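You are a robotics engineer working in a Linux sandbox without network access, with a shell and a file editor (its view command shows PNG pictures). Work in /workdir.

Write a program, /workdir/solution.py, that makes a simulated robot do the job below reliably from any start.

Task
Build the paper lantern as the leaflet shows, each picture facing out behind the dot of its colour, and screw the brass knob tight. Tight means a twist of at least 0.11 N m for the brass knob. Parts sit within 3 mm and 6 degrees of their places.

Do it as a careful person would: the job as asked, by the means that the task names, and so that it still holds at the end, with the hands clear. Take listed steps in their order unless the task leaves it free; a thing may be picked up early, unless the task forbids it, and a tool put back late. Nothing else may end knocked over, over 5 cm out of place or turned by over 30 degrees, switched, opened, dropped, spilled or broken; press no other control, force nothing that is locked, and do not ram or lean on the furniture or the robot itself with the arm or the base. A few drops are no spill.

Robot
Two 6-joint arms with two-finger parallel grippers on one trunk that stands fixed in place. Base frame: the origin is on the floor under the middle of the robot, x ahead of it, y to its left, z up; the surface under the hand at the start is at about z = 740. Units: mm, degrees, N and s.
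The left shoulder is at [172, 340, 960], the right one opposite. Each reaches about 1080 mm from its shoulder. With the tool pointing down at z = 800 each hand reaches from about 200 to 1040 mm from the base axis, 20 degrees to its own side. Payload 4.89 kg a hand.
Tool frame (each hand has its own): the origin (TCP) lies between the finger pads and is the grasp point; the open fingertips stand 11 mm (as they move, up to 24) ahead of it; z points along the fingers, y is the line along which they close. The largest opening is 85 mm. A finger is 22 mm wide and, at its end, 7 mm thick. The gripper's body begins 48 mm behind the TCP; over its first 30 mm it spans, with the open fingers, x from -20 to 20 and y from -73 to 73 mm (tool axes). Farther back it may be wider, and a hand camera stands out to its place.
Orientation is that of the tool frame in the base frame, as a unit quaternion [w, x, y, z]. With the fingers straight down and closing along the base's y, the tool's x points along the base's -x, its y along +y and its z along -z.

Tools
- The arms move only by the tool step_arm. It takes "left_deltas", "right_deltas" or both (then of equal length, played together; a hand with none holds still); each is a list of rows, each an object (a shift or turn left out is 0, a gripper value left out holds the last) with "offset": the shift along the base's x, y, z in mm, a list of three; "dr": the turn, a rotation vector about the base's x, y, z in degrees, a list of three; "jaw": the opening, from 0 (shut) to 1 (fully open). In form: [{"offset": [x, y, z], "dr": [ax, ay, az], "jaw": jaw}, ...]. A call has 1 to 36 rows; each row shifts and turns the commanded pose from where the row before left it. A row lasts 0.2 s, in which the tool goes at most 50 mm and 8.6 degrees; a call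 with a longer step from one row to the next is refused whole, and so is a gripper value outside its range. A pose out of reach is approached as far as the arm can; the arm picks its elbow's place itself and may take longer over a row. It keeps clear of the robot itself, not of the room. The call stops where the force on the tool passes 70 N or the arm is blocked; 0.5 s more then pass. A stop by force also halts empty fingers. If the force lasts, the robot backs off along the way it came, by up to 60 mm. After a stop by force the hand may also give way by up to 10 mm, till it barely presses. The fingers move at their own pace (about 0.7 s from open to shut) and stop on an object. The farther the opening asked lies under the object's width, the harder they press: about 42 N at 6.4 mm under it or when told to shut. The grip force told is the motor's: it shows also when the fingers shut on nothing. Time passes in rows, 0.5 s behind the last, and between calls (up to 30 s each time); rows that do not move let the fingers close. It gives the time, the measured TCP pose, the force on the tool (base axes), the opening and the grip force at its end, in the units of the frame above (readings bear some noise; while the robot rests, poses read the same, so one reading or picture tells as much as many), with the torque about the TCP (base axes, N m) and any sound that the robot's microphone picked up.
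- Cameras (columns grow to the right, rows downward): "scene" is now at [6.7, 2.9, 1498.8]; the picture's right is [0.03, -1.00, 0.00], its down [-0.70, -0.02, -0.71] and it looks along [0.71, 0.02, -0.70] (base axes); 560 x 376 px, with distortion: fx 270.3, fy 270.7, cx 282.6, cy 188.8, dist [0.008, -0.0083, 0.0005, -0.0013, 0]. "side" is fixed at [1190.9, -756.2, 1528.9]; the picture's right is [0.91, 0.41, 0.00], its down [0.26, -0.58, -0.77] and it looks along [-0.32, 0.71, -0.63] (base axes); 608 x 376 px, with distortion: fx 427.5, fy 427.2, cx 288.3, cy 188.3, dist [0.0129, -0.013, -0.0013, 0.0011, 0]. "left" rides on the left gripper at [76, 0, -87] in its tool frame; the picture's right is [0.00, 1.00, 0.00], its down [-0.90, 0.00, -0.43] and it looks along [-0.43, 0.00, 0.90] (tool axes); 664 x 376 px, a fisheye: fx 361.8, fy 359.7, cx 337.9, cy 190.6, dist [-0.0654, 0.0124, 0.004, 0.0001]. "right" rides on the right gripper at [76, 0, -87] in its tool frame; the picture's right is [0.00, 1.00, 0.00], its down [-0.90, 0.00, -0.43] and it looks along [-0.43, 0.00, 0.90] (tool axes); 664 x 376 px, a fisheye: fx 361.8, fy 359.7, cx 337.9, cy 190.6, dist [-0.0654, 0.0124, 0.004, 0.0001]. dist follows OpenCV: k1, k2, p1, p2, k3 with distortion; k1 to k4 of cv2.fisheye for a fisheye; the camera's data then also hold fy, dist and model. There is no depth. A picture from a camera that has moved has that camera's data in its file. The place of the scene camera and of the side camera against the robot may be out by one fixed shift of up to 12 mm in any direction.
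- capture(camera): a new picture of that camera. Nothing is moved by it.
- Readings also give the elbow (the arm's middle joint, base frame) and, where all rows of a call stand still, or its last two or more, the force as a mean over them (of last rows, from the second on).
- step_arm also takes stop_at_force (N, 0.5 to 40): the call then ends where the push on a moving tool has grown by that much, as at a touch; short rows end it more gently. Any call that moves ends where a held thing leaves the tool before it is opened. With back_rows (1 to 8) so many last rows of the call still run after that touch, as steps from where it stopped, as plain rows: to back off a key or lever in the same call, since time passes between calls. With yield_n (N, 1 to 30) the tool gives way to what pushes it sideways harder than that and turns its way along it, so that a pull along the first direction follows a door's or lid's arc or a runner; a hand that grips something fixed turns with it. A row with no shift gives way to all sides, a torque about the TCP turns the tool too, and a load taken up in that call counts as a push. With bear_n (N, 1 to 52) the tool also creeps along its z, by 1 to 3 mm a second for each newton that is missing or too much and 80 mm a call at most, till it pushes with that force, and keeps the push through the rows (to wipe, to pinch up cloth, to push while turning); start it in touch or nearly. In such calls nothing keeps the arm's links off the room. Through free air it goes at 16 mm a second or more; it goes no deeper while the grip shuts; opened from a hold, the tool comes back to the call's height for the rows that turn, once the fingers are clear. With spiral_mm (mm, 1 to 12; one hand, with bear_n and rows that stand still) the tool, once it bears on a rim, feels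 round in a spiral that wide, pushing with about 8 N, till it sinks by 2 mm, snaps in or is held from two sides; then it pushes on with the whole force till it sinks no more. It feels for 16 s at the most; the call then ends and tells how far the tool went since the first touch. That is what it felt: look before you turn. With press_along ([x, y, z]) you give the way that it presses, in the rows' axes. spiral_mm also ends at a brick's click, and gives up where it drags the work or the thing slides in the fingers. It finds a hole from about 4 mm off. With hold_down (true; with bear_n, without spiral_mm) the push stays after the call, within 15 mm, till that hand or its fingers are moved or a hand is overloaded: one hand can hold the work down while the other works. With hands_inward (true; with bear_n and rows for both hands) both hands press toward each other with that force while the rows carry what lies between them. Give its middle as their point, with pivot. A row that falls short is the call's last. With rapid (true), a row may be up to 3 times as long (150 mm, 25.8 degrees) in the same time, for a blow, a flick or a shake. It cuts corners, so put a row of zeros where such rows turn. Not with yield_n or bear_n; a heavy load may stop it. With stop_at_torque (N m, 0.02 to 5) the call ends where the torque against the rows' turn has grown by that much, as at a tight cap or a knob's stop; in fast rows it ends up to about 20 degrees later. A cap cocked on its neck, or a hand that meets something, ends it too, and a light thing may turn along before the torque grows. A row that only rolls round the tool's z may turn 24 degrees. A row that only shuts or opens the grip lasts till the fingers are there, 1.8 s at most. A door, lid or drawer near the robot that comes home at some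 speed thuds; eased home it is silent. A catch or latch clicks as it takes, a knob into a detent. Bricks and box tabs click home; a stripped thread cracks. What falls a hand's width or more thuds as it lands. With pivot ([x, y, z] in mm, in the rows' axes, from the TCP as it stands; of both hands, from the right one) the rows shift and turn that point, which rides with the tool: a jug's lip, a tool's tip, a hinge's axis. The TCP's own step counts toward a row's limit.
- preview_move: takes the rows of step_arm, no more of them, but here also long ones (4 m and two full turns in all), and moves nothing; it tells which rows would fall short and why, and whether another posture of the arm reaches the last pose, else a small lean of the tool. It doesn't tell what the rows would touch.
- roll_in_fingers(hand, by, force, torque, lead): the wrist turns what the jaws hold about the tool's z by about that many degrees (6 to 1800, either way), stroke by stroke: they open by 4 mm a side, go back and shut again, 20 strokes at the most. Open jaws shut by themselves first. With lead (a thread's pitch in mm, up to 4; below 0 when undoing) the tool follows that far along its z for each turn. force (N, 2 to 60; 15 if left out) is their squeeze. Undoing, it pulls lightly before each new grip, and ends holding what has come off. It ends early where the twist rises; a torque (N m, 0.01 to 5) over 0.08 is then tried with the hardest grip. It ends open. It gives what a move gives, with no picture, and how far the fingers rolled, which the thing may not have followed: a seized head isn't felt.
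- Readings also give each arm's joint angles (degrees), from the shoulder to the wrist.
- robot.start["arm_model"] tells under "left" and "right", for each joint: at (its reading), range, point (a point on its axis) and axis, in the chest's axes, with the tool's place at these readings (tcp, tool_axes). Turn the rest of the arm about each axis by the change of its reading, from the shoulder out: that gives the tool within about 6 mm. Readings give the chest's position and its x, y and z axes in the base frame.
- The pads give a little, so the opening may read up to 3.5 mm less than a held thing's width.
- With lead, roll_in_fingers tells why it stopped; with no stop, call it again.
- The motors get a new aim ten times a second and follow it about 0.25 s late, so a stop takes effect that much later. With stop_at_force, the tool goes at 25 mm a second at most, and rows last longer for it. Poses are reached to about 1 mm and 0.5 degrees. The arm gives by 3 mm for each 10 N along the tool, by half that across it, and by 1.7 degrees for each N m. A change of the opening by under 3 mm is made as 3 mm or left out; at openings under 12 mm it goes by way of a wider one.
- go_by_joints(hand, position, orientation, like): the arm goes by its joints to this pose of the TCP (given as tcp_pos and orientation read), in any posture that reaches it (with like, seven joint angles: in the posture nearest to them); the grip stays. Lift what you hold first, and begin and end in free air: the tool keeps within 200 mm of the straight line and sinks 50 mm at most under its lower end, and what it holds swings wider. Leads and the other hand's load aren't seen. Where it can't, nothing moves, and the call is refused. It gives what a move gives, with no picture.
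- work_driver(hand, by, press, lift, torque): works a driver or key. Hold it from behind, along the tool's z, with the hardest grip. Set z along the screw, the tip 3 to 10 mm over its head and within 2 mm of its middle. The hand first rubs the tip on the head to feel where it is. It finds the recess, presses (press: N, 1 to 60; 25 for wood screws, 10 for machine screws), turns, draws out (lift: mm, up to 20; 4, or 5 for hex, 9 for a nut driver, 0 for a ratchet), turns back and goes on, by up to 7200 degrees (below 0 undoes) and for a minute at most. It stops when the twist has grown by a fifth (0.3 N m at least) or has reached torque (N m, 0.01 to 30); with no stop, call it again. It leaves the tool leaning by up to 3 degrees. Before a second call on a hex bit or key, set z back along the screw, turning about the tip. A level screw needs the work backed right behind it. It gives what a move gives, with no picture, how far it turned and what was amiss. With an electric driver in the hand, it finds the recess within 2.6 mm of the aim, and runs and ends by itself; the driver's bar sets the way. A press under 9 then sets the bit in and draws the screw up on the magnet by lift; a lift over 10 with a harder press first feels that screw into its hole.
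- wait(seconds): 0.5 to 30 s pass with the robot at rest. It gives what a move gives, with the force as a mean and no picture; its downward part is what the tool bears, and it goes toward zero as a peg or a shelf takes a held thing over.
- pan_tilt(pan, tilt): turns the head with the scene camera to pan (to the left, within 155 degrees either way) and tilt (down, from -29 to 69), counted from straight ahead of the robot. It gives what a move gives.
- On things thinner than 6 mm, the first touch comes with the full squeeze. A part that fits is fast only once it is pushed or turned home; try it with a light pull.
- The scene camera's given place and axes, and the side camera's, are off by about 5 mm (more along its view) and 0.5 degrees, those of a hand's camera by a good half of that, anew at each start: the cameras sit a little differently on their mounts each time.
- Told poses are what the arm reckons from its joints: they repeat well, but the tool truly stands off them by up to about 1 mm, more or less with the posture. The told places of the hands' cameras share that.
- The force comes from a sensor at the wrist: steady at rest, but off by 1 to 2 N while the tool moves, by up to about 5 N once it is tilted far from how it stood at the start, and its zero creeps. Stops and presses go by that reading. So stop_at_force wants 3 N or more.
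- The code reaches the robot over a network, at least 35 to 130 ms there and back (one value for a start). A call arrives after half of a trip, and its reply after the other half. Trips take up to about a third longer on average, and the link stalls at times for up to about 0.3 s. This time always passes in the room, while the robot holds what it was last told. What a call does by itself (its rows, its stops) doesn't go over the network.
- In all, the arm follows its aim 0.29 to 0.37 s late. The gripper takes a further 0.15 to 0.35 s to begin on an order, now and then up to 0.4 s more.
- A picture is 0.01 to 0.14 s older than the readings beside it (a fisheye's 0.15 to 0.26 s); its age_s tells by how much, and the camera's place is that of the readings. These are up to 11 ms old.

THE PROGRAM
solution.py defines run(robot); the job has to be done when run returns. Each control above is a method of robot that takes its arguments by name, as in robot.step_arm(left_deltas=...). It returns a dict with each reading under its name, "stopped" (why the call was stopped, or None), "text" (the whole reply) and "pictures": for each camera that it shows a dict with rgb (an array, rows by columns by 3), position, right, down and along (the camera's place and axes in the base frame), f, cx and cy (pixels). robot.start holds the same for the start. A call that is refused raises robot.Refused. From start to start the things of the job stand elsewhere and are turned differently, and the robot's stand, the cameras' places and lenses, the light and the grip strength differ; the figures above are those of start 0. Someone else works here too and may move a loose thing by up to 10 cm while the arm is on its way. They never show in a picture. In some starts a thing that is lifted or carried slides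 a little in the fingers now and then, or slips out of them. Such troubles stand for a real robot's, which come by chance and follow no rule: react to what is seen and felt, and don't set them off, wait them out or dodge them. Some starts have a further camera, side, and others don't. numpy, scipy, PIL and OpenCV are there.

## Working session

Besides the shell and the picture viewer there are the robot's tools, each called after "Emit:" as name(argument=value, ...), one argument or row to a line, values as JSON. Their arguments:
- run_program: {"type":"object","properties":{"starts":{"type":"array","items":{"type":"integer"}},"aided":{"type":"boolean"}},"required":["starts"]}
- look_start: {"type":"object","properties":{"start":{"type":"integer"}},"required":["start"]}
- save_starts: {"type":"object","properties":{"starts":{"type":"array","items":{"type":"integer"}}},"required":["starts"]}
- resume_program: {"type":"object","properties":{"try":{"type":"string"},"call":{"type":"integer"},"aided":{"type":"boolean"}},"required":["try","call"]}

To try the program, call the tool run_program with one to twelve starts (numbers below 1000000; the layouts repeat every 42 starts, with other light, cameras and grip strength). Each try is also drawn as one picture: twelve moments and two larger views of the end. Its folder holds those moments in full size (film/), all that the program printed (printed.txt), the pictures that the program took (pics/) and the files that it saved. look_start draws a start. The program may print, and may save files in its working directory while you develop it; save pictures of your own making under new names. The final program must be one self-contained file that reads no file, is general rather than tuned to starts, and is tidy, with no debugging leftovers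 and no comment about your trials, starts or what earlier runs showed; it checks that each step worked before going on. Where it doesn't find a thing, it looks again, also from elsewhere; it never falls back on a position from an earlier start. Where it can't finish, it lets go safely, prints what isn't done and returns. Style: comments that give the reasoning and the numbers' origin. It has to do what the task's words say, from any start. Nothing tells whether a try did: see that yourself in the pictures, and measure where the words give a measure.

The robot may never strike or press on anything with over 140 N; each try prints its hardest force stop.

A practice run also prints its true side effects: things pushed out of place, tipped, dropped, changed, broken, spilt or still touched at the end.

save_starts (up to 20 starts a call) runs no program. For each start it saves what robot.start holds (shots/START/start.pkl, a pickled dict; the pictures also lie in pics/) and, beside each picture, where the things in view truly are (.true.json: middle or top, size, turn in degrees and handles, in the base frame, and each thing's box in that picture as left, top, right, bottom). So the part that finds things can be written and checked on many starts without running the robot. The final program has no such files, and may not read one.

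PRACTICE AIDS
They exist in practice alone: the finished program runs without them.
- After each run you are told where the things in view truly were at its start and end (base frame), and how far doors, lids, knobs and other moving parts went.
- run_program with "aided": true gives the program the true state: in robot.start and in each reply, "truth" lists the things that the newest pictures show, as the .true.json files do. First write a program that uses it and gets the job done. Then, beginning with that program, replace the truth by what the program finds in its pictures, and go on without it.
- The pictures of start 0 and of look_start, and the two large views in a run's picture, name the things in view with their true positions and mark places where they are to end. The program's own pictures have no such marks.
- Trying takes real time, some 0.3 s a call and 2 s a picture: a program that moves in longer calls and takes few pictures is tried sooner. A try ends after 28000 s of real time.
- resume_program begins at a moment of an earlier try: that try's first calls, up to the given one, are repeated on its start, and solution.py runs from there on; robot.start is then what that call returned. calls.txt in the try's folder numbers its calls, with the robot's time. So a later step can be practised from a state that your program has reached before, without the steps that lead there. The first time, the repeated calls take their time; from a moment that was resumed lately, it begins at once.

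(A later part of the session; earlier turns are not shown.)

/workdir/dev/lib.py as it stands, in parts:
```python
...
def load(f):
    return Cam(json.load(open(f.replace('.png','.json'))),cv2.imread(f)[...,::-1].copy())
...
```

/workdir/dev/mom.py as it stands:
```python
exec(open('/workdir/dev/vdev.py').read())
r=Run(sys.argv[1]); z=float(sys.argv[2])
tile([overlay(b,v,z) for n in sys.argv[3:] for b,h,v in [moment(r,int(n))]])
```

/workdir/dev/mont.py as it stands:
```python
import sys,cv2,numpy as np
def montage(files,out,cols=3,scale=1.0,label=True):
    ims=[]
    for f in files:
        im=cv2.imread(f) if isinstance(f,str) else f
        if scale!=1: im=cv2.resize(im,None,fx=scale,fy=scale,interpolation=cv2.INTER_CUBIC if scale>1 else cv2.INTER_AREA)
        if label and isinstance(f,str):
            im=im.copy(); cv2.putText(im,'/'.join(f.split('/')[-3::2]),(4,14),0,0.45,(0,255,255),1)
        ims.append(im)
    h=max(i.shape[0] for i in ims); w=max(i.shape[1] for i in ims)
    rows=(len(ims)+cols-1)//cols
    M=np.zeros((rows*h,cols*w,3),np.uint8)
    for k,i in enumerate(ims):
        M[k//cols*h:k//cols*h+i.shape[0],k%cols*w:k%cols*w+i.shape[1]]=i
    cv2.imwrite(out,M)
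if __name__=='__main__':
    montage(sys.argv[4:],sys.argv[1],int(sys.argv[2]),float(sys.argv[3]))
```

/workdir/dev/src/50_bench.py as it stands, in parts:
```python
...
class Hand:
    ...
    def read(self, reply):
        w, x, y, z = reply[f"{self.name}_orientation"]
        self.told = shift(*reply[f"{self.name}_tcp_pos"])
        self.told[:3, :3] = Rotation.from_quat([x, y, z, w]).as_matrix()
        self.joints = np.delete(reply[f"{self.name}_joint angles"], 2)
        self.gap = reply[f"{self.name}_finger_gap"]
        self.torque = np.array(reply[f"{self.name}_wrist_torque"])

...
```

```bash
cd /workdir; grep -n 'CHECKPOINT 89' runs/022_start1/log.txt; awk '/CHECKPOINT 89/{f=1} /CHECKPOINT 176/{f=0} f' runs/022_start1/log.txt | cut -c1-230 | awk 'NR<45 || NR>150'; cat dev/devtools.py; cat dev/vdev.py
```

```text
137:CHECKPOINT 89
CHECKPOINT 89
== choose chimney [562.9 135.7 740. ]  right lean 0 cost 0.6 SEAT 0.9s
#90 t=216  left_deltas=29 rows -> [330.1, 430.4, 1130.6] F[-0.2, -0.2, -0.4] T[0.02, -0.02, 0.0] gap 62.1/0.0  
#91 t=222  right_deltas=28 rows -> [562.8, 134.6, 861.3] F[-0.6, -0.3, 0.5] T[0.05, -0.1, 0.01] gap 79.2/0.0  
#92 capture right
   confirm chimney (0.1 -0.8 0.0|0.0 0.0 0.0) sup 0.93 T[frosted d[ 0.  -0.1  0. ] yaw -43.0/0 tilt 0/0.0]
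#93 t=223  right_deltas=3 rows -> [562.7, 133.7, 859.8] F[-1.1, -0.4, 0.5] T[0.06, -0.16, 0.0] gap 79.2/0.1  
#94 t=227  right_deltas=13 rows stop_at_force=6.0 -> [562.4, 133.5, 800.7] F[-1.1, -0.2, 0.9] T[0.02, -0.15, 0.01] gap 79.2/0.1  
#95 capture right
   confirm chimney (-0.1 -0.1 0.0|0.0 0.0 0.0) sup 0.94 T[frosted d[-0.1 -0.2  0. ] yaw -43.0/0 tilt 0/0.0]
#96 t=228  right_deltas=3 rows -> [562.9, 133.7, 798.0] F[-1.3, 0.0, 0.6] T[0.02, -0.19, 0.02] gap 79.2/0.1  
#97 t=230  right_deltas=1 rows -> [562.8, 133.6, 798.1] F[-1.3, -0.5, 0.4] T[0.06, -0.18, 0.02] gap 54.3/24.9  
#98 t=234  right_deltas=14 rows stop_at_force=20 -> [563.2, 133.5, 860.2] F[-0.9, 0.1, -0.3] T[-0.01, -0.13, 0.0] gap 54.3/24.9  
      tip err (0.1 -0.6 -0.8|-0.4 0.2 0.2)
#99 t=237  right_deltas=9 rows -> [750.4, -50.9, 861.0] F[-0.9, -0.9, -0.4] T[0.14, -0.14, 0.01] gap 54.3/25.0  
#100 capture right
   lantern (-0.1 -0.3 0.1|-0.0 0.0 0.0) sup 0.70
   grip chimney (-0.2 0.2 0.5|-0.1 -0.2 0.0) sup 0.95 0.95 T[frosted d[0.2 0.3 0.6] yaw -63.0/-20 tilt 0/0.4]
#101 t=239  right_deltas=8 rows stop_at_force=4.0 -> [750.3, -51.6, 828.7] F[-0.3, -0.9, 1.5] T[0.11, -0.09, 0.02] gap 54.3/25.2 stopped in row 8 (right hand): TOUCH 
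      tip err (0.3 -0.1 1.8|0.2 -0.3 -0.1)
#102 t=241  right_deltas=3 rows -> [750.1, -51.3, 829.6] F[-0.5, -1.0, -0.4] T[0.13, -0.06, 0.02] gap 54.3/25.3  
#103 capture right
   lantern (-0.3 -0.2 0.3|-0.0 0.0 0.1) sup 0.74
   grip chimney (0.1 -0.4 -0.2|-0.0 -0.0 0.0) sup 0.97 0.97 T[frosted d[-0.3 -0.3  0.2] yaw -63.0/-20 tilt 0/0.4]
#104 t=242  right_deltas=2 rows stop_at_force=4.0 -> [750.2, -51.3, 828.6] F[-0.1, -0.8, 1.0] T[0.08, -0.15, 0.01] gap 54.3/25.2 stopped in row 2 (right hand): TOUCH 
      tip err (-0.3 -0.3 1.7|0.1 -0.1 -0.0)
#105 t=243  right_deltas=3 rows -> [750.3, -51.4, 829.3] F[-0.4, -0.8, -0.4] T[0.12, -0.06, 0.01] gap 54.3/24.6  
#106 t=244  right_deltas=2 rows stop_at_force=4.0 -> [750.2, -51.4, 828.8] F[-1.1, -1.1, 0.8] T[0.12, -0.18, 0.01] gap 54.3/24.3 stopped in row 2 (right hand): TOUCH 
      tip err (-0.3 0.6 1.9|0.2 -0.1 -0.0)
#107 t=246  right_deltas=3 rows -> [750.3, -51.3, 829.4] F[-0.9, -1.0, -0.6] T[0.14, -0.13, 0.02] gap 54.3/24.8  
#108 t=247  right_deltas=2 rows stop_at_force=4.0 -> [751.0, -50.7, 828.9] F[-1.9, -1.2, 0.9] T[0.08, -0.23, 0.0] gap 54.3/25.0 stopped in row 2 (right hand): TOUCH 
      tip err (0.2 -0.4 2.0|0.0 -0.0 -0.0)
#109 t=249  right_deltas=3 rows -> [750.9, -50.3, 829.5] F[-1.4, -0.7, -0.7] T[0.09, -0.21, 0.0] gap 54.3/24.6  
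#110 t=250  right_deltas=2 rows stop_at_force=4.0 -> [750.8, -50.4, 828.7] F[-1.5, 0.1, 1.0] T[-0.04, -0.21, 0.01] gap 54.3/24.4 stopped in row 2 (right hand): TOUCH 
      tip err (0.8 0.7 1.8|0.0 -0.0 -0.0)
#111 t=251  right_deltas=3 rows -> [750.8, -50.4, 829.6] F[-1.4, -0.4, -0.3] T[0.06, -0.19, 0.01] gap 54.3/25.0  
#112 t=252  right_deltas=2 rows stop_at_force=4.0 -> [751.5, -51.2, 828.6] F[-3.0, 0.4, 2.8] T[0.08, -0.06, 0.03] gap 54.3/24.7  
      tip err (-0.2 0.2 1.7|0.1 0.1 -0.0)
#113 t=254  right_deltas=5 rows stop_at_force=4.0 -> [751.3, -51.3, 828.5] F[-1.7, 0.0, 1.2] T[0.02, -0.09, 0.01] gap 54.3/24.2 stopped in row 5 (right hand): TOUCH 
      tip err (-0.3 0.1 3.6|0.1 0.0 -0.0)
#114 t=255  right_deltas=3 rows -> [751.3, -51.3, 829.2] F[-1.0, -0.4, -1.2] T[0.04, -0.14, 0.01] gap 54.3/24.6  
#115 capture right
   lantern (-0.1 -0.4 0.4|-0.0 0.0 0.1) sup 0.73
   grip chimney (-0.2 0.0 -0.0|-0.1 -0.0 0.0) sup 0.97 0.97 T[frosted d[-0.3 -0.3  1. ] yaw -63.0/-20 tilt 0/0.0]
"""Development-only wrapper: logs calls and keeps pictures with the readings beside them."""
import pickle, time, numpy as np, json, os
class Logged:
    def __init__(s,robot,verbose=True):
        s._r=robot; s.start=robot.start; s.Refused=robot.Refused; s.n=0; s.last=robot.start; s.truth={}; s.verbose=verbose; s.t0=time.time()
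        os.makedirs('cap',exist_ok=True); s._truth(robot.start)
        s.log=open('log.txt','w')
    def _truth(s,r):
        s.seen=r.get('truth') or []
    def __getattr__(s,name):
        f=getattr(s._r,name)
        def call(**kw):
            r=f(**kw); s.n+=1; s._truth(r)
            if name=='capture':
                pickle.dump(dict(pic=r['pictures'][kw['camera']],camera=kw['camera'],reading={k:v for k,v in s.last.items() if k not in('pictures','text','arm_model')},truth=r.get('truth')),open('cap/%04d.pkl'%s.n,'wb'))
                line='#%d capture %s'%(s.n,kw['camera'])
            else:
                s.last=r
                h='left' if ('left_deltas' in kw or kw.get('hand')=='left') else 'right'
                opts={k:(v if not k.endswith('deltas') else '%d rows'%len(v)) for k,v in kw.items()}
                extra=[f'{k}:{v}' for k,v in r.items() if not k.startswith(('left','right','chest','head','text','clock','pictures','truth','stopped','stops so far'))]
                line='#%d t=%.0f %s %s -> %s F%s T%s gap %s/%s %s %s'%(s.n,r['clock'],name if name!='step_arm' else '',' '.join(f'{k}={v}' for k,v in opts.items()),r[h+'_tcp_pos'],r[h+'_ft_force'],r[h+'_wrist_torque'],r[h+'_finger_gap'],r[h+'_grip_force'],(r['stopped'] or '').replace('the force on the tool changed by as much as was asked','TOUCH').split('; the commanded')[0],' '.join(extra))
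            if s.verbose: print(line)
            else: s.log.write(line+'\n'); s.log.flush()
            return r
        return call
import sys,glob,pickle,time,os
sys.path.insert(0,'/workdir/dev')
for _f in sorted(glob.glob('/workdir/dev/src/[1-8]*.py')): exec(compile(open(_f).read(),_f,'exec'))
from mont import montage
np.set_printoptions(precision=2,suppress=True,linewidth=170)
class FakeHand:
    def __init__(s,name): s.name=name; s.camera_error=np.eye(4); s.correction=np.eye(4); s.arm_error=np.eye(4)
def mkview(d,hands):
    h=hands[d['camera']]; r=d['reading']; q=r[h.name+'_orientation']
    h.told=h.pose=shift(*r[h.name+'_tcp_pos']); h.pose[:3,:3]=Rotation.from_quat([*q[1:],q[0]]).as_matrix(); h.gap=r[h.name+'_finger_gap']
    v=View(d['pic'],h); v.truth=d['truth']; return v
class Run:
    def __init__(s,pat):
        s.dir=glob.glob('/workdir/runs/*'+pat)[0]; s.name=os.path.basename(s.dir); s.hands={n:FakeHand(n) for n in('left','right')}
        if os.path.exists(s.dir+'/info.pkl'):
            s.info=pickle.load(open(s.dir+'/info.pkl','rb')); s.things=s.info['things']
        if os.path.exists(s.dir+'/cal.pkl'):
            for n,e in pickle.load(open(s.dir+'/cal.pkl','rb')).items(): s.hands[n].camera_error=e
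    def view(s,n):
        v=mkview(pickle.load(open('%s/cap/%04d.pkl'%(s.dir,n),'rb')),s.hands); v.n=n; return v
    def views(s,*tags,hand=None):
        out=[]
        for n,t in s.info['tags'].items():
            if any(t.startswith(k) or (k.startswith('*') and k[1:] in t and not t.startswith('side')) for k in tags):
                v=s.view(n); v.tag=t
                if hand in (None,v.hand.name): out.append(v)
        return out
    def true(s,name): return [t for t in s.things if t['name'].endswith(name)]
def true_pose(t):
    if 'knob' in t['name'] and t['tilt']>45: return standing(*t['centre'][:2],751.2,t['yaw']+36)@turn(y=103)@turn(z=180)@shift(z=-16.5)
    return standing(*t['centre'][:2],t['foot_top_z'][0],t['yaw'])
def draw(view,items,zoom=3,pad=25,blocks=()):
    pts=[]
    for shape,T in items:
        _,px,nr,ln=shape.outline(view,inv(view.pose)@T,blocks); pts.append((px,nr,ln))
    allp=np.concatenate([p[0] for p in pts]+[np.zeros((0,2))])
    if not len(allp): allp=np.array([[0,0],view.size])
    lo=np.maximum(allp.min(0)-pad,0).astype(int); hi=np.minimum(allp.max(0)+pad,view.size).astype(int)
    im=cv2.resize(view.rgb[lo[1]:hi[1],lo[0]:hi[0],::-1].astype(np.uint8),None,fx=zoom,fy=zoom,interpolation=cv2.INTER_CUBIC)
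    for px,nr,ln in pts:
        for p in px:
            q=(p-lo+0.5)*zoom-0.5; cv2.circle(im,(int(q[0]*16),int(q[1]*16)),14,(255,255,0),-1,cv2.LINE_AA,4)
    return im
def tile(ims,out='/tmp/m.png',W=1900):
    rows=[[]]
    for im in ims:
        if rows[-1] and sum(i.shape[1] for i in rows[-1])+im.shape[1]>W: rows.append([])
        rows[-1].append(im[:,:W])
    H=sum(max(i.shape[0] for i in r) for r in rows); o=np.zeros((H,max(sum(i.shape[1] for i in r) for r in rows),3),np.uint8); y=0
    for r in rows:
        x=0
        for i in r: o[y:y+i.shape[0],x:x+i.shape[1]]=i; x+=i.shape[1]
        y+=max(i.shape[0] for i in r)
    cv2.imwrite(out,o)
RUNS=[os.path.basename(p) for p in sorted(glob.glob('/workdir/runs/019_*')+glob.glob('/workdir/runs/020_*'))]
KINDS={k.name:k for k in (BASE,LEAFLET,POST,PANEL,FRAME,LID,LYING_KNOB,CANDLE,CHIMNEY,POST_HOLDER,PANEL_HOLDER)}
SHAPES={n:k.shape for n,k in KINDS.items()}
def blocks_of(kind,T): return [(T@B,h) for B,h in kind.shape.blocks]
KN={k:v for k,v in list(globals().items()) if isinstance(v,Kind)}
class FB(Bench):
    def __init__(s): s.things=[]; s.unknown=[]; s.walls=[]
def moment(r,n):
    """bench, hand, view as the program had them at capture n"""
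    d=pickle.load(open('%s/cap/%04d.state'%(r.dir,n),'rb')); b=FB(); b.things=[Thing(KN[k],p) for k,p,*_ in d['things']]; b.walls=d['walls']
    for t,(k,p,nm,pp,e,s) in zip(b.things,d['things']): t.name=nm; t.place=Place(pp,e,tuple(b.things[i] for i in s))
    b.hands=list(r.hands.values())
    for h,c,k,l,a in zip(b.hands,d['cam'],d['corr'],d['load'],d.get('arm',[np.eye(4)]*2)):
        h.arm_error=a; h.camera_error=c; h.correction=k; h.load=None
        if l: h.load,h.grip=b.things[l[0]],l[1]
    v=r.view(n); v.hand.pose=v.hand.correction@v.hand.arm_error@v.hand.told
    return b,v.hand,v
def overlay(b,v,zoom=1.4,kinds=None):
    im=cv2.resize(v.rgb[...,::-1].astype(np.uint8),None,fx=zoom,fy=zoom,interpolation=cv2.INTER_CUBIC)
    for t in b.things:
        if kinds and t.kind not in kinds: continue
        for p in t.kind.shape.outline(v,inv(v.pose)@t.pose,b.blocks(t))[1]:
            q=(p+0.5)*zoom-0.5; cv2.circle(im,(int(q[0]*16),int(q[1]*16)),12,(255,0,255),-1,cv2.LINE_AA,4)
    cv2.putText(im,str(v.n),(3,14),0,.5,(0,255,255)); return im
def six(D): return '(%.1f %.1f %.1f|%.1f %.1f %.1f)'%(*D[:3,3],*rotvec(D))
```

```bash
cd /workdir; awk '/^#150 /{f=1} /CHECKPOINT 176/{f=0} f' runs/022_start1/log.txt | grep -v 'tip err' | cut -c1-200; python3 dev/mom.py 022_start1 1.4 85 88 100 103
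```

```text
#150 capture right
   lantern (-0.1 -0.3 0.2|-0.1 0.0 0.1) sup 0.73
   grip chimney (0.1 0.2 0.3|0.0 0.1 0.0) sup 0.97 0.97 T[frosted d[-0.4 -0.3  0.2] yaw -63.0/-20 tilt 0/0.1]
#151 t=300  right_deltas=2 rows stop_at_force=4.0 -> [751.1, -50.3, 828.7] F[-2.1, -0.3, 1.1] T[-0.02, -0.11, 0.01] gap 54.3/24.4 stopped in row 2 (right hand): TOUCH 
#152 t=301  right_deltas=3 rows -> [751.2, -50.4, 829.6] F[-1.2, 0.2, -0.3] T[-0.03, -0.13, 0.01] gap 54.3/24.6  
#153 t=304  right_deltas=9 rows -> [563.2, 134.3, 860.6] F[-1.2, -1.1, 0.3] T[0.17, -0.18, 0.0] gap 54.3/24.9  
#154 capture right
   grip chimney (0.1 -0.0 -0.1|0.1 -0.0 0.0) sup 0.93 0.93 T[frosted d[-0.1  0.4  0.1] yaw -43.0/-0 tilt 0/0.1]
#155 t=307  right_deltas=13 rows stop_at_force=4.0 -> [563.1, 134.4, 801.4] F[-0.9, -0.2, -0.2] T[0.02, -0.12, 0.03] gap 54.3/24.1  
#156 t=309  right_deltas=3 rows stop_at_force=4.0 -> [562.8, 134.4, 800.1] F[-0.7, 0.3, 0.0] T[-0.04, -0.1, 0.02] gap 54.3/24.5  
#157 t=310  right_deltas=7 rows stop_at_force=4.0 -> [564.1, 134.3, 797.8] F[0.0, -1.0, 1.2] T[0.22, -0.03, 0.03] gap 54.3/24.5 stopped in row 6 (right hand): TOUCH 
#158 t=312  right_deltas=1 rows -> [564.1, 134.3, 797.8] F[-0.2, -0.7, 0.4] T[0.11, -0.02, 0.03] gap 78.9/0.0  
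#159 t=314  right_deltas=8 rows -> [563.5, 134.5, 861.0] F[-1.3, -0.4, -0.2] T[0.06, -0.18, -0.01] gap 78.9/0.1  
== choose chimney [562.9 135.7 740. ]  right lean 0 cost 0.6 SEAT 0.9s
#160 t=316  right_deltas=3 rows -> [562.4, 134.7, 860.8] F[-1.2, -0.1, 0.4] T[0.02, -0.16, -0.01] gap 78.9/0.0  
#161 capture right
   confirm chimney (1.1 -0.1 0.0|0.0 0.0 0.0) sup 0.93 T[frosted d[0.  0.6 0. ] yaw -43.0/0 tilt 0/0.0]
#162 t=318  right_deltas=3 rows -> [564.4, 134.3, 859.3] F[-0.8, 0.2, -0.4] T[-0.03, -0.11, 0.01] gap 78.9/0.0  
#163 t=321  right_deltas=13 rows stop_at_force=6.0 -> [562.7, 134.5, 801.7] F[-0.9, 0.2, 0.5] T[-0.02, -0.12, 0.02] gap 78.9/0.2  
#164 capture right
   confirm chimney (-0.4 0.0 0.0|0.0 0.0 0.0) sup 0.94 T[frosted d[-0.4  0.6  0. ] yaw -43.0/0 tilt 0/0.0]
#165 t=323  right_deltas=3 rows -> [564.0, 134.5, 797.9] F[-0.2, 0.0, 0.6] T[0.0, -0.03, 0.02] gap 78.9/0.1  
#166 t=325  right_deltas=1 rows -> [564.0, 134.6, 798.0] F[-0.4, 0.0, 0.5] T[0.02, -0.07, 0.02] gap 54.3/21.1  
#167 t=329  right_deltas=14 rows stop_at_force=20 -> [564.1, 134.6, 860.6] F[-0.5, -0.2, -0.9] T[0.02, -0.06, 0.0] gap 54.3/20.9  
#168 t=331  right_deltas=9 rows -> [750.0, -51.3, 860.9] F[-0.9, 0.3, 0.0] T[-0.03, -0.11, 0.01] gap 54.3/20.8  
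#169 capture right
   lantern (0.1 -0.1 0.4|0.0 0.0 0.0) sup 0.74
   grip chimney (-0.3 -0.1 -0.3|-0.2 -0.1 0.0) sup 0.96 0.96 T[frosted d[-0.4 -0.4  0.1] yaw -63.0/-20 tilt 0/0.4]
#170 t=334  right_deltas=8 rows stop_at_force=4.0 -> [751.2, -51.4, 827.0] F[-0.8, -0.3, -0.4] T[0.04, -0.1, 0.01] gap 54.3/21.2  
#171 t=335  right_deltas=3 rows stop_at_force=4.0 -> [749.9, -51.2, 825.6] F[-1.1, 0.3, 0.0] T[-0.03, -0.13, 0.01] gap 54.3/21.0  
#172 t=338  right_deltas=12 rows stop_at_force=4.0 -> [751.5, -51.0, 816.3] F[-1.1, -0.6, 1.1] T[0.11, -0.17, 0.02] gap 54.3/21.1  
#173 t=340  right_deltas=1 rows -> [751.5, -50.9, 816.3] F[-1.1, -0.7, 0.5] T[0.1, -0.17, 0.01] gap 78.9/0.1  
#174 t=342  right_deltas=6 rows -> [750.7, -51.0, 860.4] F[-0.6, 0.1, 0.6] T[-0.02, -0.09, 0.0] gap 78.9/0.0  
#175 capture right
   lantern (0.1 -0.2 0.1|-0.0 0.0 0.1) sup 0.77
   follow chimney True moved (0.8 0.4 0.6|0.0 -0.1 0.0) off (0.8 0.4 0.6|0.0 -0.1 0.0) sup 0.97 0.97 T[frosted d[-0.1  0.   0.1] yaw -63.0/-20 tilt 0/0.1]
#176 t=343  left_deltas=1 rows -> [330.3, 430.3, 1130.6] F[0.0, 0.4, 0.1] T[-0.06, -0.01, 0.01] gap 62.1/0.0  Traceback (most recent call last):
  File "/workdir/dev/mom.py", line 3, in <module>
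    tile([overlay(b,v,z) for n in sys.argv[3:] for b,h,v in [moment(r,int(n))]])
                                                             ~~~~~~^^^^^^^^^^
  File "<string>", line 64, in moment
FileNotFoundError: [Errno 2] No such file or directory: '/workdir/runs/022_start1/cap/0085.state'
```

```bash
cd /workdir; ls runs/022_start1/cap | grep state | head -30 | tr '\n' ' '; ls runs/022_start1 | head -40 | tr '\n' ' '; python3 dev/mom.py 022_start1 1.4 88 100 103 150 154 169; python3 - <<'E'
import pickle,glob
for f in sorted(glob.glob('/workdir/runs/022_start1/cap/*.pkl')):
    n=int(f[-8:-4])
    if 70<n<200:
        d=pickle.load(open(f,'rb'))
        print(n,[(t['centre'],t['tilt']) for t in d['truth'] or [] if 'candle' in t['name']])
E
```

```text
0057.state 0060.state 0065.state 0073.state 0076.state 0081.state 0088.state 0092.state 0095.state 0100.state 0103.state 0115.state 0127.state 0138.state 0150.state 0154.state 0161.state 0164.state 0169.state 0175.state 0179.state 0182.state 0187.state 0194.state 0197.state 0200.state 0205.state 0212.state 0215.state 0218.state calls.txt cap film film.png log.txt pics printed.txt solution.py state_0052.pkl state_0053.pkl state_0054.pkl state_0071.pkl state_0089.pkl state_0176.pkl state_0195.pkl state_0213.pkl state_0231.pkl state_0249.pkl state_0269.pkl state_0288.pkl state_0307.pkl state_0326.pkl state_0343.pkl state_0361.pkl state_0381.pkl 73 [([641.0, -157.0, 765.0], 0)]
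76 [([641.0, -157.0, 765.0], 0)]
81 [([750.0, -49.0, 828.0], 0)]
88 [([750.0, -50.0, 783.0], 0)]
92 [([750.0, -50.0, 783.0], 0)]
95 [([750.0, -50.0, 783.0], 0)]
100 [([760.0, -62.0, 788.0], 45)]
103 [([755.0, -55.0, 779.0], 119)]
115 [([756.0, -55.0, 778.0], 119)]
127 [([755.0, -54.0, 778.0], 119)]
138 [([755.0, -56.0, 778.0], 119)]
150 [([755.0, -54.0, 779.0], 119)]
154 [([473.0, 172.0, 765.0], 0)]
161 [([473.0, 172.0, 765.0], 0)]
164 [([473.0, 172.0, 765.0], 0)]
169 [([473.0, 172.0, 765.0], 0)]
175 [([473.0, 172.0, 765.0], 0)]
179 [([473.0, 172.0, 765.0], 0)]
182 [([473.0, 172.0, 765.0], 0)]
187 [([473.0, 172.0, 765.0], 0)]
194 [([473.0, 172.0, 765.0], 0)]
197 [([473.0, 172.0, 765.0], 0)]
```

View /tmp/m.png

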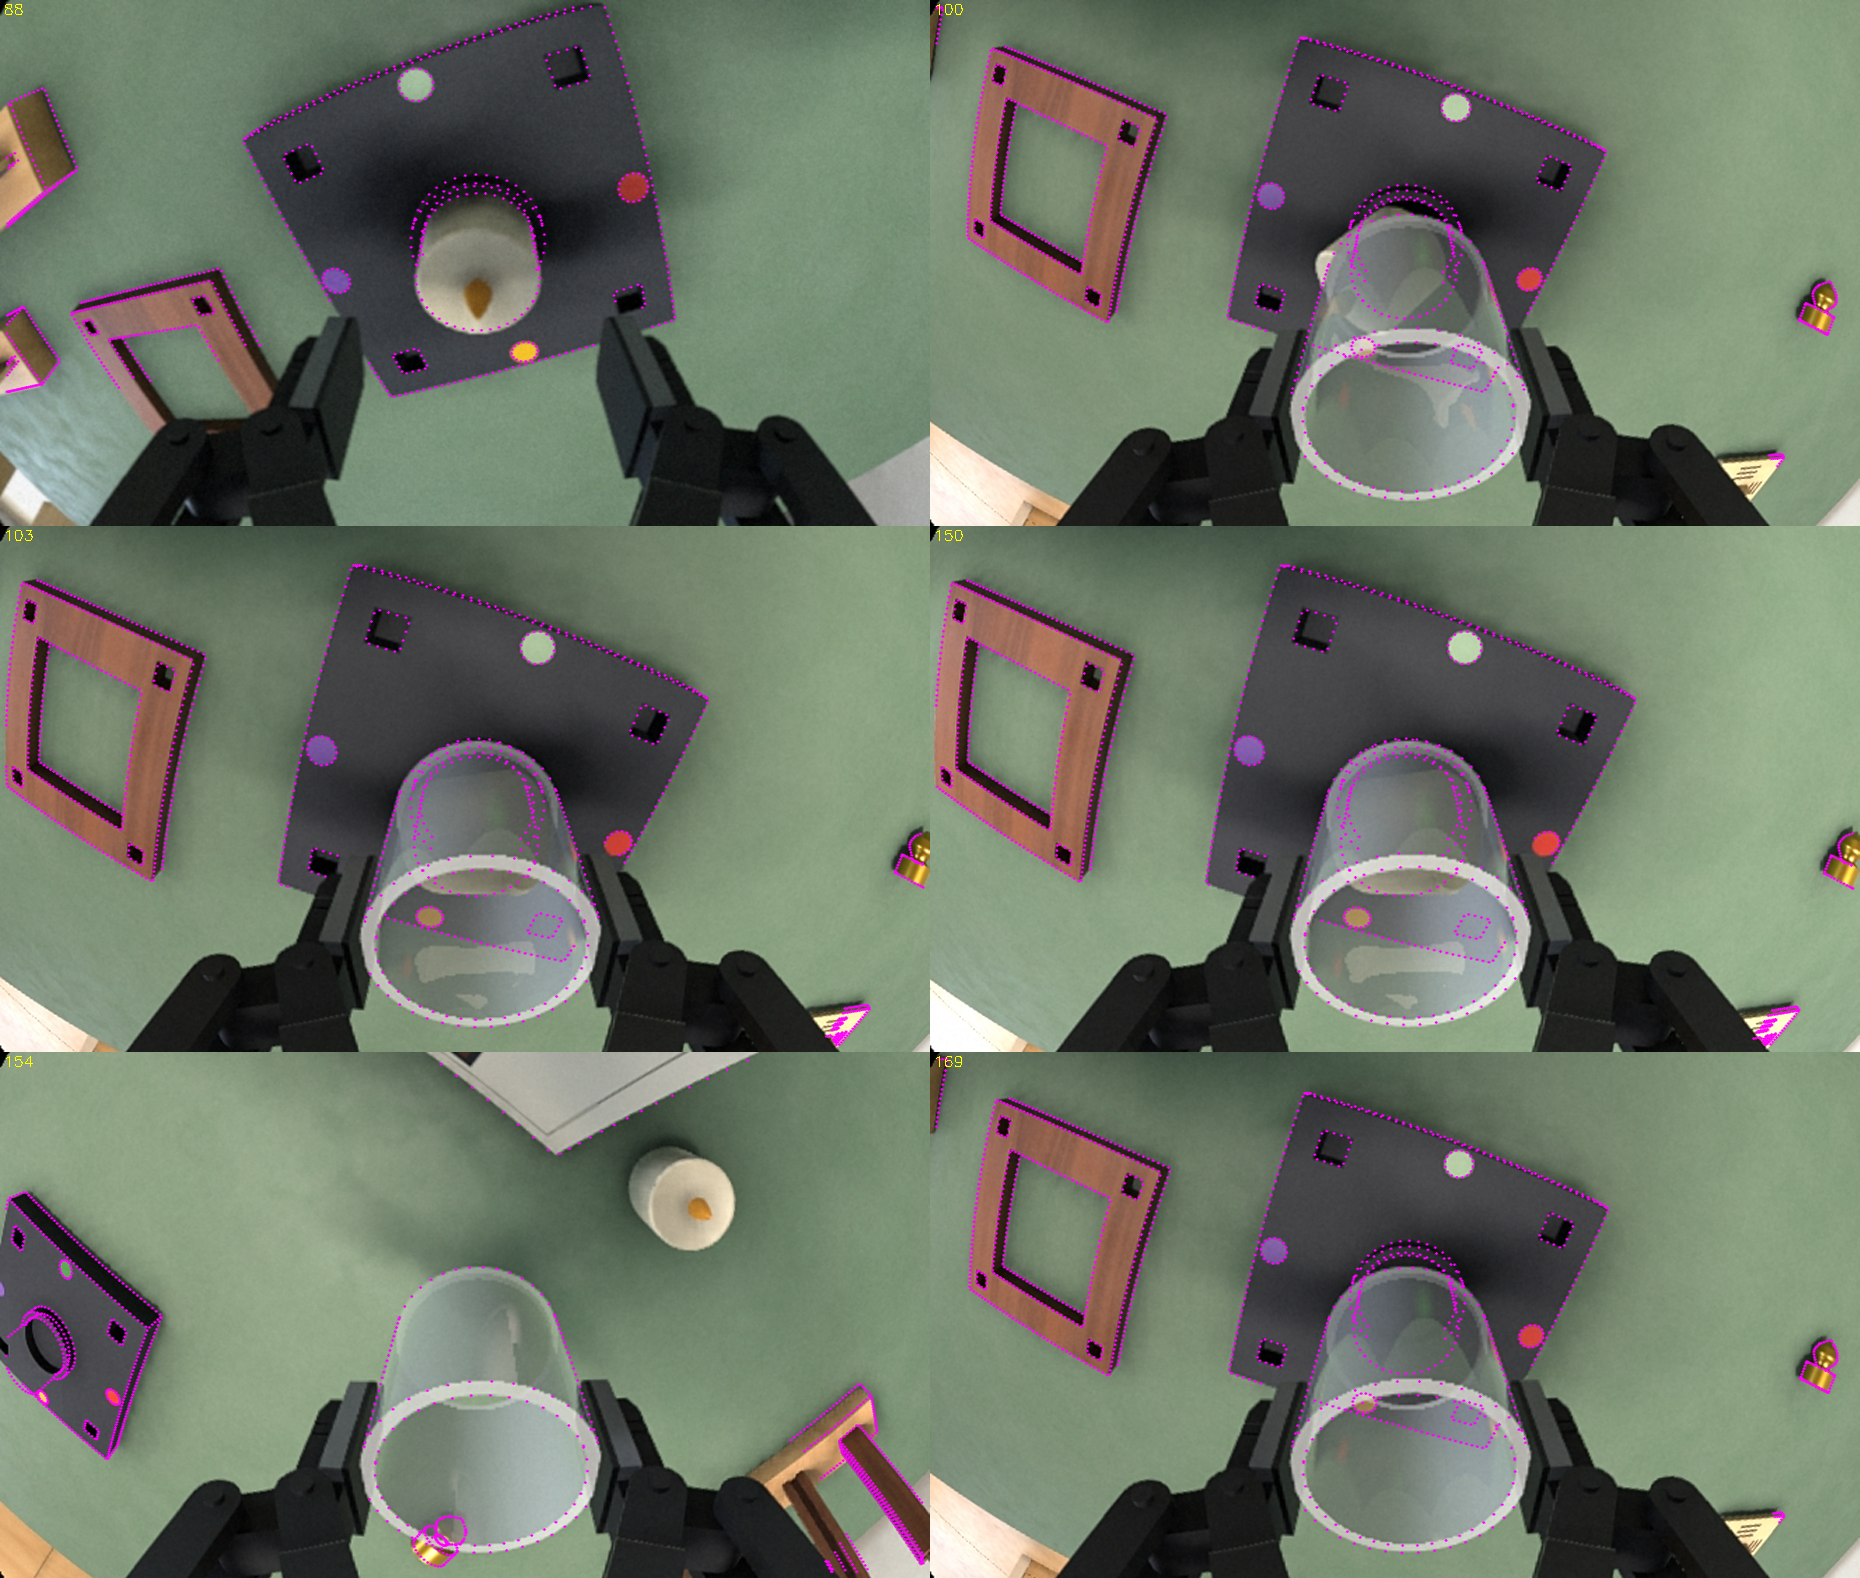

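```bash
cd /workdir; python3 - <<'E'
import glob,os,re
for run in ('022_start52',):
    L=open(f'runs/{run}/log.txt').read().split('\n')
    t={}
    last=0
    for l in L:
        m=re.match(r'#(\d+) t=(\d+)',l)
        if m: last=int(m[2]); t[int(m[1])]=last
        m=re.match(r'#(\d+) capture',l)
        if m: t[int(m[1])]=last
    fs=sorted(glob.glob(f'runs/{run}/state_*.pkl'))
    t0=os.path.getmtime(sorted(glob.glob(f'runs/{run}/cap/*.pkl'))[0])
    for f in fs: n=int(f[-8:-4]); print(n,t[n],int(os.path.getmtime(f)-t0))
E
cat runs/022_start52/printed.txt; awk '/CHECKPOINT/{n++} n>=16' runs/022_start52/log.txt | grep -v 'tip err' | cut -c1-190 | tail -90
```

```text
52 138 160
53 140 163
54 141 165
71 180 220
90 219 274
108 259 332
127 298 401
145 331 465
163 365 532
181 401 606
202 451 697
221 490 762
240 529 833
259 566 906
277 599 967
294 628 1018
311 664 1089
The lantern is built and its knob is tight.
calls 403 clock 946 real 2067 cpu 39
   follow knob True moved (-1.3 -0.8 0.0|0.1 -0.1 -0.0) off (-0.2 0.2 0.1|-0.0 -0.1 -0.0) sup 0.75 0.74 T[brass d[ 0.5 -1.4 -0.4] yaw 50.0/40 tilt 0/0.1]
#315 t=680  right_deltas=11 rows stop_at_force=4.0 -> [652.3, -2.2, 925.4] F[-0.6, 0.3, 0.4] T[-0.05, -0.07, 0.0] gap 43.7/0.1  
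#316 t=682  right_deltas=1 rows -> [652.2, -2.3, 925.5] F[-0.4, -0.1, 0.3] T[0.02, -0.03, -0.01] gap 24.8/24.9  
#317 t=686  right_deltas=16 rows stop_at_torque=0.08 -> [650.3, -0.5, 925.1] F[-1.3, 0.9, 3.8] T[-0.2, -0.04, 0.03] gap 24.4/24.9  
#318 t=688  right_deltas=1 rows -> [651.3, -0.4, 923.7] F[-0.7, 0.4, 0.3] T[-0.06, -0.07, 0.0] gap 42.8/0.1  
#319 t=692  right_deltas=19 rows -> [651.7, -2.7, 925.0] F[-0.4, 0.5, 0.3] T[-0.07, -0.05, -0.02] gap 42.8/0.0  
#320 t=694  right_deltas=1 rows -> [651.8, -2.8, 925.2] F[-0.1, 0.3, 0.5] T[-0.04, -0.11, -0.02] gap 24.4/25.7  
#321 t=700  right_deltas=16 rows stop_at_torque=0.08 -> [650.4, 0.1, 924.4] F[-1.1, 0.3, 3.8] T[-0.09, 0.0, 0.03] gap 24.4/25.5  
#322 t=701  right_deltas=1 rows -> [650.4, -0.2, 923.5] F[-0.6, 0.3, 0.1] T[-0.06, -0.08, 0.01] gap 42.8/0.1  
#323 t=706  right_deltas=19 rows -> [652.4, -2.4, 925.1] F[-0.6, 0.2, -0.7] T[-0.03, -0.08, -0.02] gap 42.8/0.0  
#324 t=708  right_deltas=1 rows -> [652.3, -2.5, 925.2] F[-0.8, 0.3, 0.0] T[-0.05, -0.07, -0.01] gap 24.8/25.1  
#325 t=713  right_deltas=16 rows stop_at_torque=0.08 -> [650.3, 0.5, 924.9] F[-1.6, 0.3, 3.6] T[-0.06, -0.07, 0.02] gap 24.8/25.4  
#326 t=715  right_deltas=1 rows -> [650.2, 0.4, 924.0] F[-0.8, 0.4, -0.1] T[-0.06, -0.11, 0.01] gap 42.8/0.0  
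#327 t=719  right_deltas=19 rows -> [652.1, -2.9, 924.8] F[-0.6, 0.4, -0.2] T[-0.05, -0.08, -0.01] gap 42.8/0.0  
#328 t=721  right_deltas=1 rows -> [652.0, -2.9, 924.8] F[-0.6, -0.2, -0.2] T[0.04, -0.05, -0.02] gap 24.4/25.6  
#329 t=727  right_deltas=16 rows stop_at_torque=0.08 -> [650.5, 0.3, 924.9] F[-1.2, 0.4, 4.0] T[-0.04, -0.04, 0.03] gap 24.4/25.4  
#330 t=728  right_deltas=1 rows -> [650.4, -0.0, 923.7] F[-0.3, 0.5, 0.4] T[-0.08, -0.03, -0.01] gap 42.8/0.1  
#331 t=733  right_deltas=19 rows -> [652.1, -2.7, 925.2] F[-0.1, 0.3, 0.2] T[-0.04, -0.02, 0.0] gap 42.8/0.1  
#332 t=735  right_deltas=1 rows -> [651.9, -2.8, 925.2] F[-0.6, 0.3, -0.2] T[-0.04, -0.03, 0.0] gap 24.4/25.5  
#333 t=739  right_deltas=16 rows stop_at_torque=0.08 -> [650.8, -0.1, 925.0] F[-1.3, 0.4, 5.6] T[-0.02, 0.01, 0.03] gap 24.4/25.1  
#334 t=741  right_deltas=1 rows -> [650.6, -0.1, 925.0] F[-0.4, 0.1, -0.1] T[-0.01, -0.05, 0.01] gap 42.8/0.1  
#335 t=746  right_deltas=19 rows -> [652.3, -2.6, 923.4] F[-0.3, 0.5, -0.3] T[-0.07, -0.04, 0.0] gap 42.8/0.1  
#336 t=748  right_deltas=1 rows -> [652.2, -2.7, 923.6] F[-0.6, 0.0, 0.2] T[-0.04, -0.07, -0.02] gap 24.4/25.4  
#337 t=754  right_deltas=16 rows stop_at_torque=0.08 -> [650.5, -0.5, 924.1] F[-0.7, -0.2, 0.2] T[-0.04, 0.04, 0.03] gap 24.4/25.7  
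#338 t=755  right_deltas=1 rows -> [650.6, -0.1, 924.2] F[-0.5, 0.1, -0.4] T[-0.02, -0.06, 0.01] gap 42.8/0.0  
#339 t=760  right_deltas=19 rows -> [652.5, -2.8, 924.5] F[-0.7, 0.2, -0.2] T[-0.03, -0.08, -0.02] gap 42.8/0.0  
#340 t=762  right_deltas=1 rows -> [652.4, -2.9, 924.4] F[-0.8, 0.1, -0.1] T[-0.03, -0.06, -0.01] gap 24.4/25.1  
#341 t=768  right_deltas=16 rows stop_at_torque=0.08 -> [650.0, -0.3, 924.3] F[-1.1, 0.4, 0.1] T[0.0, -0.11, 0.04] gap 24.4/26.1  
#342 t=769  right_deltas=1 rows -> [650.1, -0.2, 924.4] F[-0.7, 0.0, 0.3] T[0.01, -0.08, 0.01] gap 42.8/0.1  
#343 t=774  right_deltas=19 rows -> [652.5, -1.9, 924.6] F[-0.4, 0.0, -0.3] T[0.0, -0.04, -0.03] gap 42.8/0.0  
#344 t=776  right_deltas=1 rows -> [652.4, -2.0, 924.6] F[-1.2, -0.4, -0.4] T[0.05, -0.1, -0.03] gap 24.8/25.1  
#345 t=782  right_deltas=16 rows stop_at_torque=0.08 -> [650.4, -0.6, 924.3] F[-1.0, 0.6, 2.4] T[-0.08, -0.02, 0.03] gap 24.8/25.2  
#346 t=783  right_deltas=1 rows -> [650.4, -0.4, 923.2] F[-0.6, 0.4, 0.1] T[-0.07, -0.07, 0.02] gap 42.8/0.1  
#347 t=788  right_deltas=19 rows -> [652.2, -1.9, 926.0] F[-0.5, 0.2, -0.2] T[-0.02, -0.05, -0.01] gap 42.8/0.0  
#348 t=790  right_deltas=1 rows -> [652.1, -2.0, 926.1] F[-0.9, -0.2, -0.2] T[0.03, -0.06, -0.01] gap 24.8/25.7  
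#349 t=795  right_deltas=16 rows stop_at_torque=0.08 -> [650.2, -0.1, 925.4] F[-1.1, 0.0, 4.8] T[0.0, -0.05, 0.04] gap 24.8/25.7  
#350 t=797  right_deltas=1 rows -> [650.1, -0.1, 925.3] F[-0.4, -0.2, -0.3] T[0.02, -0.06, 0.01] gap 42.8/0.0  
#351 t=802  right_deltas=19 rows -> [652.7, -2.8, 923.0] F[0.1, 0.5, -0.7] T[-0.06, 0.03, -0.01] gap 42.8/0.0  
#352 t=804  right_deltas=1 rows -> [652.5, -2.9, 923.0] F[-0.3, 0.3, -0.4] T[-0.04, 0.02, -0.01] gap 24.4/25.9  
#353 t=808  right_deltas=16 rows stop_at_torque=0.08 -> [650.4, -0.7, 923.6] F[-0.4, 0.2, 0.2] T[-0.02, -0.03, 0.02] gap 24.4/25.5  
#354 t=810  right_deltas=1 rows -> [650.4, -0.7, 923.6] F[-0.5, 0.5, 0.2] T[-0.05, -0.06, 0.0] gap 42.8/0.0  
#355 t=814  right_deltas=19 rows -> [652.5, -2.0, 925.1] F[-0.7, 0.2, -0.1] T[-0.03, -0.09, -0.01] gap 42.8/0.0  
#356 t=816  right_deltas=1 rows -> [652.3, -2.0, 925.0] F[-0.9, 0.2, -0.3] T[-0.03, -0.06, 0.0] gap 24.8/25.7  
#357 t=821  right_deltas=16 rows stop_at_torque=0.08 -> [650.3, -0.2, 924.9] F[-1.6, -0.1, 3.1] T[-0.02, -0.1, 0.04] gap 24.8/25.3  
#358 t=823  right_deltas=1 rows -> [650.3, -0.2, 923.7] F[-0.8, -0.3, 0.1] T[0.06, -0.11, 0.02] gap 42.8/0.1  
#359 t=827  right_deltas=19 rows -> [652.6, -2.6, 925.3] F[-0.5, -0.1, -0.2] T[0.02, -0.06, -0.01] gap 42.8/0.1  
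#360 t=830  right_deltas=1 rows -> [652.4, -2.6, 925.3] F[-0.8, -0.1, -0.4] T[0.0, -0.04, -0.01] gap 24.4/25.3  
#361 t=836  right_deltas=16 rows stop_at_torque=0.08 -> [650.6, 0.2, 925.0] F[-1.3, 0.0, 3.8] T[-0.03, -0.02, 0.03] gap 24.4/26.0  
#362 t=837  right_deltas=1 rows -> [650.7, 0.2, 923.9] F[-0.9, 0.2, 0.4] T[-0.03, -0.1, -0.01] gap 43.3/0.1  
#363 t=842  right_deltas=19 rows -> [651.7, -3.1, 925.3] F[-0.2, -0.1, -0.5] T[0.02, 0.0, 0.0] gap 43.3/0.0  
#364 t=844  right_deltas=1 rows -> [651.7, -3.1, 925.3] F[-0.6, -0.1, -0.5] T[0.02, -0.05, 0.0] gap 24.8/25.5  
#365 t=849  right_deltas=16 rows stop_at_torque=0.08 -> [650.6, 0.4, 925.2] F[-1.5, 0.2, 5.4] T[-0.09, -0.01, 0.02] gap 24.8/25.7  
#366 t=850  right_deltas=1 rows -> [650.4, 0.4, 925.2] F[-0.7, 0.2, -0.2] T[-0.04, -0.1, 0.0] gap 43.3/0.0  
#367 t=855  right_deltas=19 rows -> [652.3, -2.7, 923.4] F[-0.4, 0.5, -0.1] T[-0.06, -0.04, -0.01] gap 43.3/0.1  
#368 t=857  right_deltas=1 rows -> [652.1, -2.8, 923.4] F[-0.4, 0.2, -0.7] T[-0.03, 0.01, -0.01] gap 24.8/25.4  
#369 t=863  right_deltas=16 rows stop_at_torque=0.08 -> [650.6, -0.7, 923.2] F[-1.3, 0.4, 0.4] T[-0.01, -0.1, 0.02] gap 24.8/25.3  
#370 t=864  right_deltas=1 rows -> [650.5, -0.7, 923.2] F[-0.6, 0.4, 0.2] T[-0.05, -0.07, -0.01] gap 43.3/0.1  
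#371 t=869  right_deltas=19 rows -> [652.9, -1.9, 925.5] F[-0.6, -0.1, -0.2] T[0.03, -0.08, 0.0] gap 43.3/0.1  
#372 t=871  right_deltas=1 rows -> [652.7, -1.9, 925.4] F[-1.0, -0.3, -0.3] T[0.03, -0.08, 0.0] gap 24.8/25.1  
#373 t=875  right_deltas=16 rows stop_at_torque=0.08 -> [649.7, -0.1, 925.0] F[-1.1, 0.1, 3.6] T[0.02, -0.07, 0.04] gap 24.8/25.3  
#374 t=876  right_deltas=1 rows -> [649.8, -0.2, 924.0] F[-0.9, -0.3, 0.1] T[0.03, -0.14, 0.02] gap 43.3/0.0  
#375 t=881  right_deltas=19 rows -> [652.5, -2.5, 924.7] F[-0.3, 0.1, 0.2] T[-0.03, -0.04, -0.01] gap 43.3/0.0  
#376 t=883  right_deltas=1 rows -> [652.4, -2.6, 924.7] F[-0.6, 0.1, -0.2] T[-0.03, -0.02, -0.01] gap 24.8/25.7  
#377 t=888  right_deltas=16 rows stop_at_torque=0.08 -> [649.9, -0.1, 924.5] F[-0.9, 0.2, 3.2] T[-0.02, -0.02, 0.02] gap 24.8/25.5  
#378 t=889  right_deltas=1 rows -> [650.2, -0.4, 923.5] F[-0.5, 0.3, -0.2] T[-0.04, -0.06, 0.0] gap 43.3/0.0  
#379 t=894  right_deltas=19 rows -> [652.7, -2.5, 925.4] F[-0.9, 0.3, -0.1] T[-0.04, -0.11, -0.02] gap 43.3/0.1  
#380 t=896  right_deltas=1 rows -> [652.5, -2.6, 925.4] F[-1.0, 0.2, -0.1] T[-0.03, -0.07, -0.01] gap 24.8/25.7  
#381 t=901  right_deltas=16 rows stop_at_torque=0.08 -> [650.3, 0.5, 925.1] F[-1.2, -0.2, 3.4] T[-0.01, -0.01, 0.04] gap 24.8/25.7  
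#382 t=903  right_deltas=1 rows -> [650.3, 0.3, 923.9] F[-0.7, 0.3, -0.1] T[-0.04, -0.08, 0.0] gap 43.3/0.1  
#383 t=907  right_deltas=19 rows -> [651.7, -2.6, 925.0] F[-0.2, -0.1, -0.3] T[0.03, 0.0, -0.02] gap 43.3/0.2  
#384 t=910  right_deltas=1 rows -> [651.6, -2.6, 925.0] F[-0.6, 0.1, -0.1] T[0.0, -0.02, -0.01] gap 24.8/26.0  
#385 t=916  right_deltas=16 rows stop_at_torque=0.08 -> [650.4, -0.0, 924.8] F[-0.8, -0.6, 0.9] T[0.05, -0.03, -0.05] gap 24.4/25.2 stopped in row 16 (right hand): the torque grew by the amo
#386 t=917  right_deltas=2 rows -> [650.6, -1.1, 925.0] F[-0.6, 0.1, -0.3] T[0.09, -0.09, 0.03] gap 24.4/25.5  
#387 t=918  right_deltas=2 rows -> [650.3, -0.1, 925.1] F[-1.5, 0.1, 1.0] T[0.07, -0.12, 0.07] gap 24.4/25.2  
#388 t=919  right_deltas=2 rows -> [651.3, -0.7, 924.9] F[-1.4, 0.3, 2.5] T[0.02, -0.12, 0.14] gap 24.4/25.2  
#389 t=920  right_deltas=2 rows -> [650.4, -0.4, 924.7] F[-1.2, 0.0, 2.8] T[0.02, -0.05, 0.16] gap 24.4/25.3  
#390 t=922  right_deltas=1 rows -> [650.3, -0.4, 924.2] F[-0.5, 0.2, 0.3] T[-0.02, -0.08, 0.02] gap 43.3/0.1  
#391 t=926  right_deltas=19 rows -> [652.4, -2.3, 924.5] F[-0.4, 0.2, -0.5] T[-0.02, -0.04, -0.02] gap 43.3/0.1  
#392 t=928  right_deltas=1 rows -> [652.3, -2.3, 924.5] F[-0.9, 0.4, -0.5] T[-0.05, -0.07, -0.02] gap 24.8/25.5  
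#393 t=929  right_deltas=16 rows stop_at_torque=0.08 -> [652.0, -2.5, 924.5] F[-0.7, 0.1, -0.3] T[-0.01, -0.04, -0.03] gap 24.8/25.6 stopped in row 3 (right hand): the torque grew by the amo
#394 t=930  right_deltas=2 rows -> [652.1, -2.5, 924.6] F[-1.0, -0.2, -0.2] T[0.04, -0.1, -0.11] gap 24.8/24.9  
#395 t=932  right_deltas=2 rows -> [652.2, -1.8, 924.5] F[-0.5, -0.2, -0.1] T[0.02, -0.02, 0.0] gap 24.8/25.8  
#396 t=933  right_deltas=2 rows -> [652.0, -2.7, 925.0] F[-0.4, 0.9, -0.4] T[-0.11, -0.02, -0.01] gap 24.8/25.1  
#397 t=934  right_deltas=2 rows -> [651.1, -1.8, 925.0] F[-0.5, 0.5, -0.8] T[-0.08, -0.06, 0.02] gap 24.8/25.1  
#398 t=935  right_deltas=2 rows -> [652.1, -2.5, 924.7] F[-1.2, 1.0, -0.5] T[0.03, -0.05, 0.18] gap 24.8/25.4  
#399 t=936  right_deltas=2 rows -> [651.9, -1.9, 924.7] F[-1.2, 0.2, -0.1] T[0.06, -0.13, 0.17] gap 24.8/25.6  
#400 t=937  right_deltas=2 rows -> [651.5, -2.1, 924.6] F[-0.4, 0.0, -0.3] T[0.01, -0.02, 0.17] gap 24.8/25.6  
#401 t=939  right_deltas=1 rows -> [651.5, -2.0, 924.6] F[-0.3, 0.4, 0.2] T[-0.06, -0.03, -0.01] gap 43.3/0.0  
#402 t=941  right_deltas=8 rows -> [651.5, -2.1, 984.6] F[-0.4, -0.2, -0.7] T[0.04, -0.03, -0.02] gap 43.3/0.2  
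#403 t=946  right_deltas=23 rows -> [330.7, -430.0, 1130.0] F[0.3, 0.2, -0.3] T[-0.01, 0.05, -0.01] gap 43.3/0.1  
```

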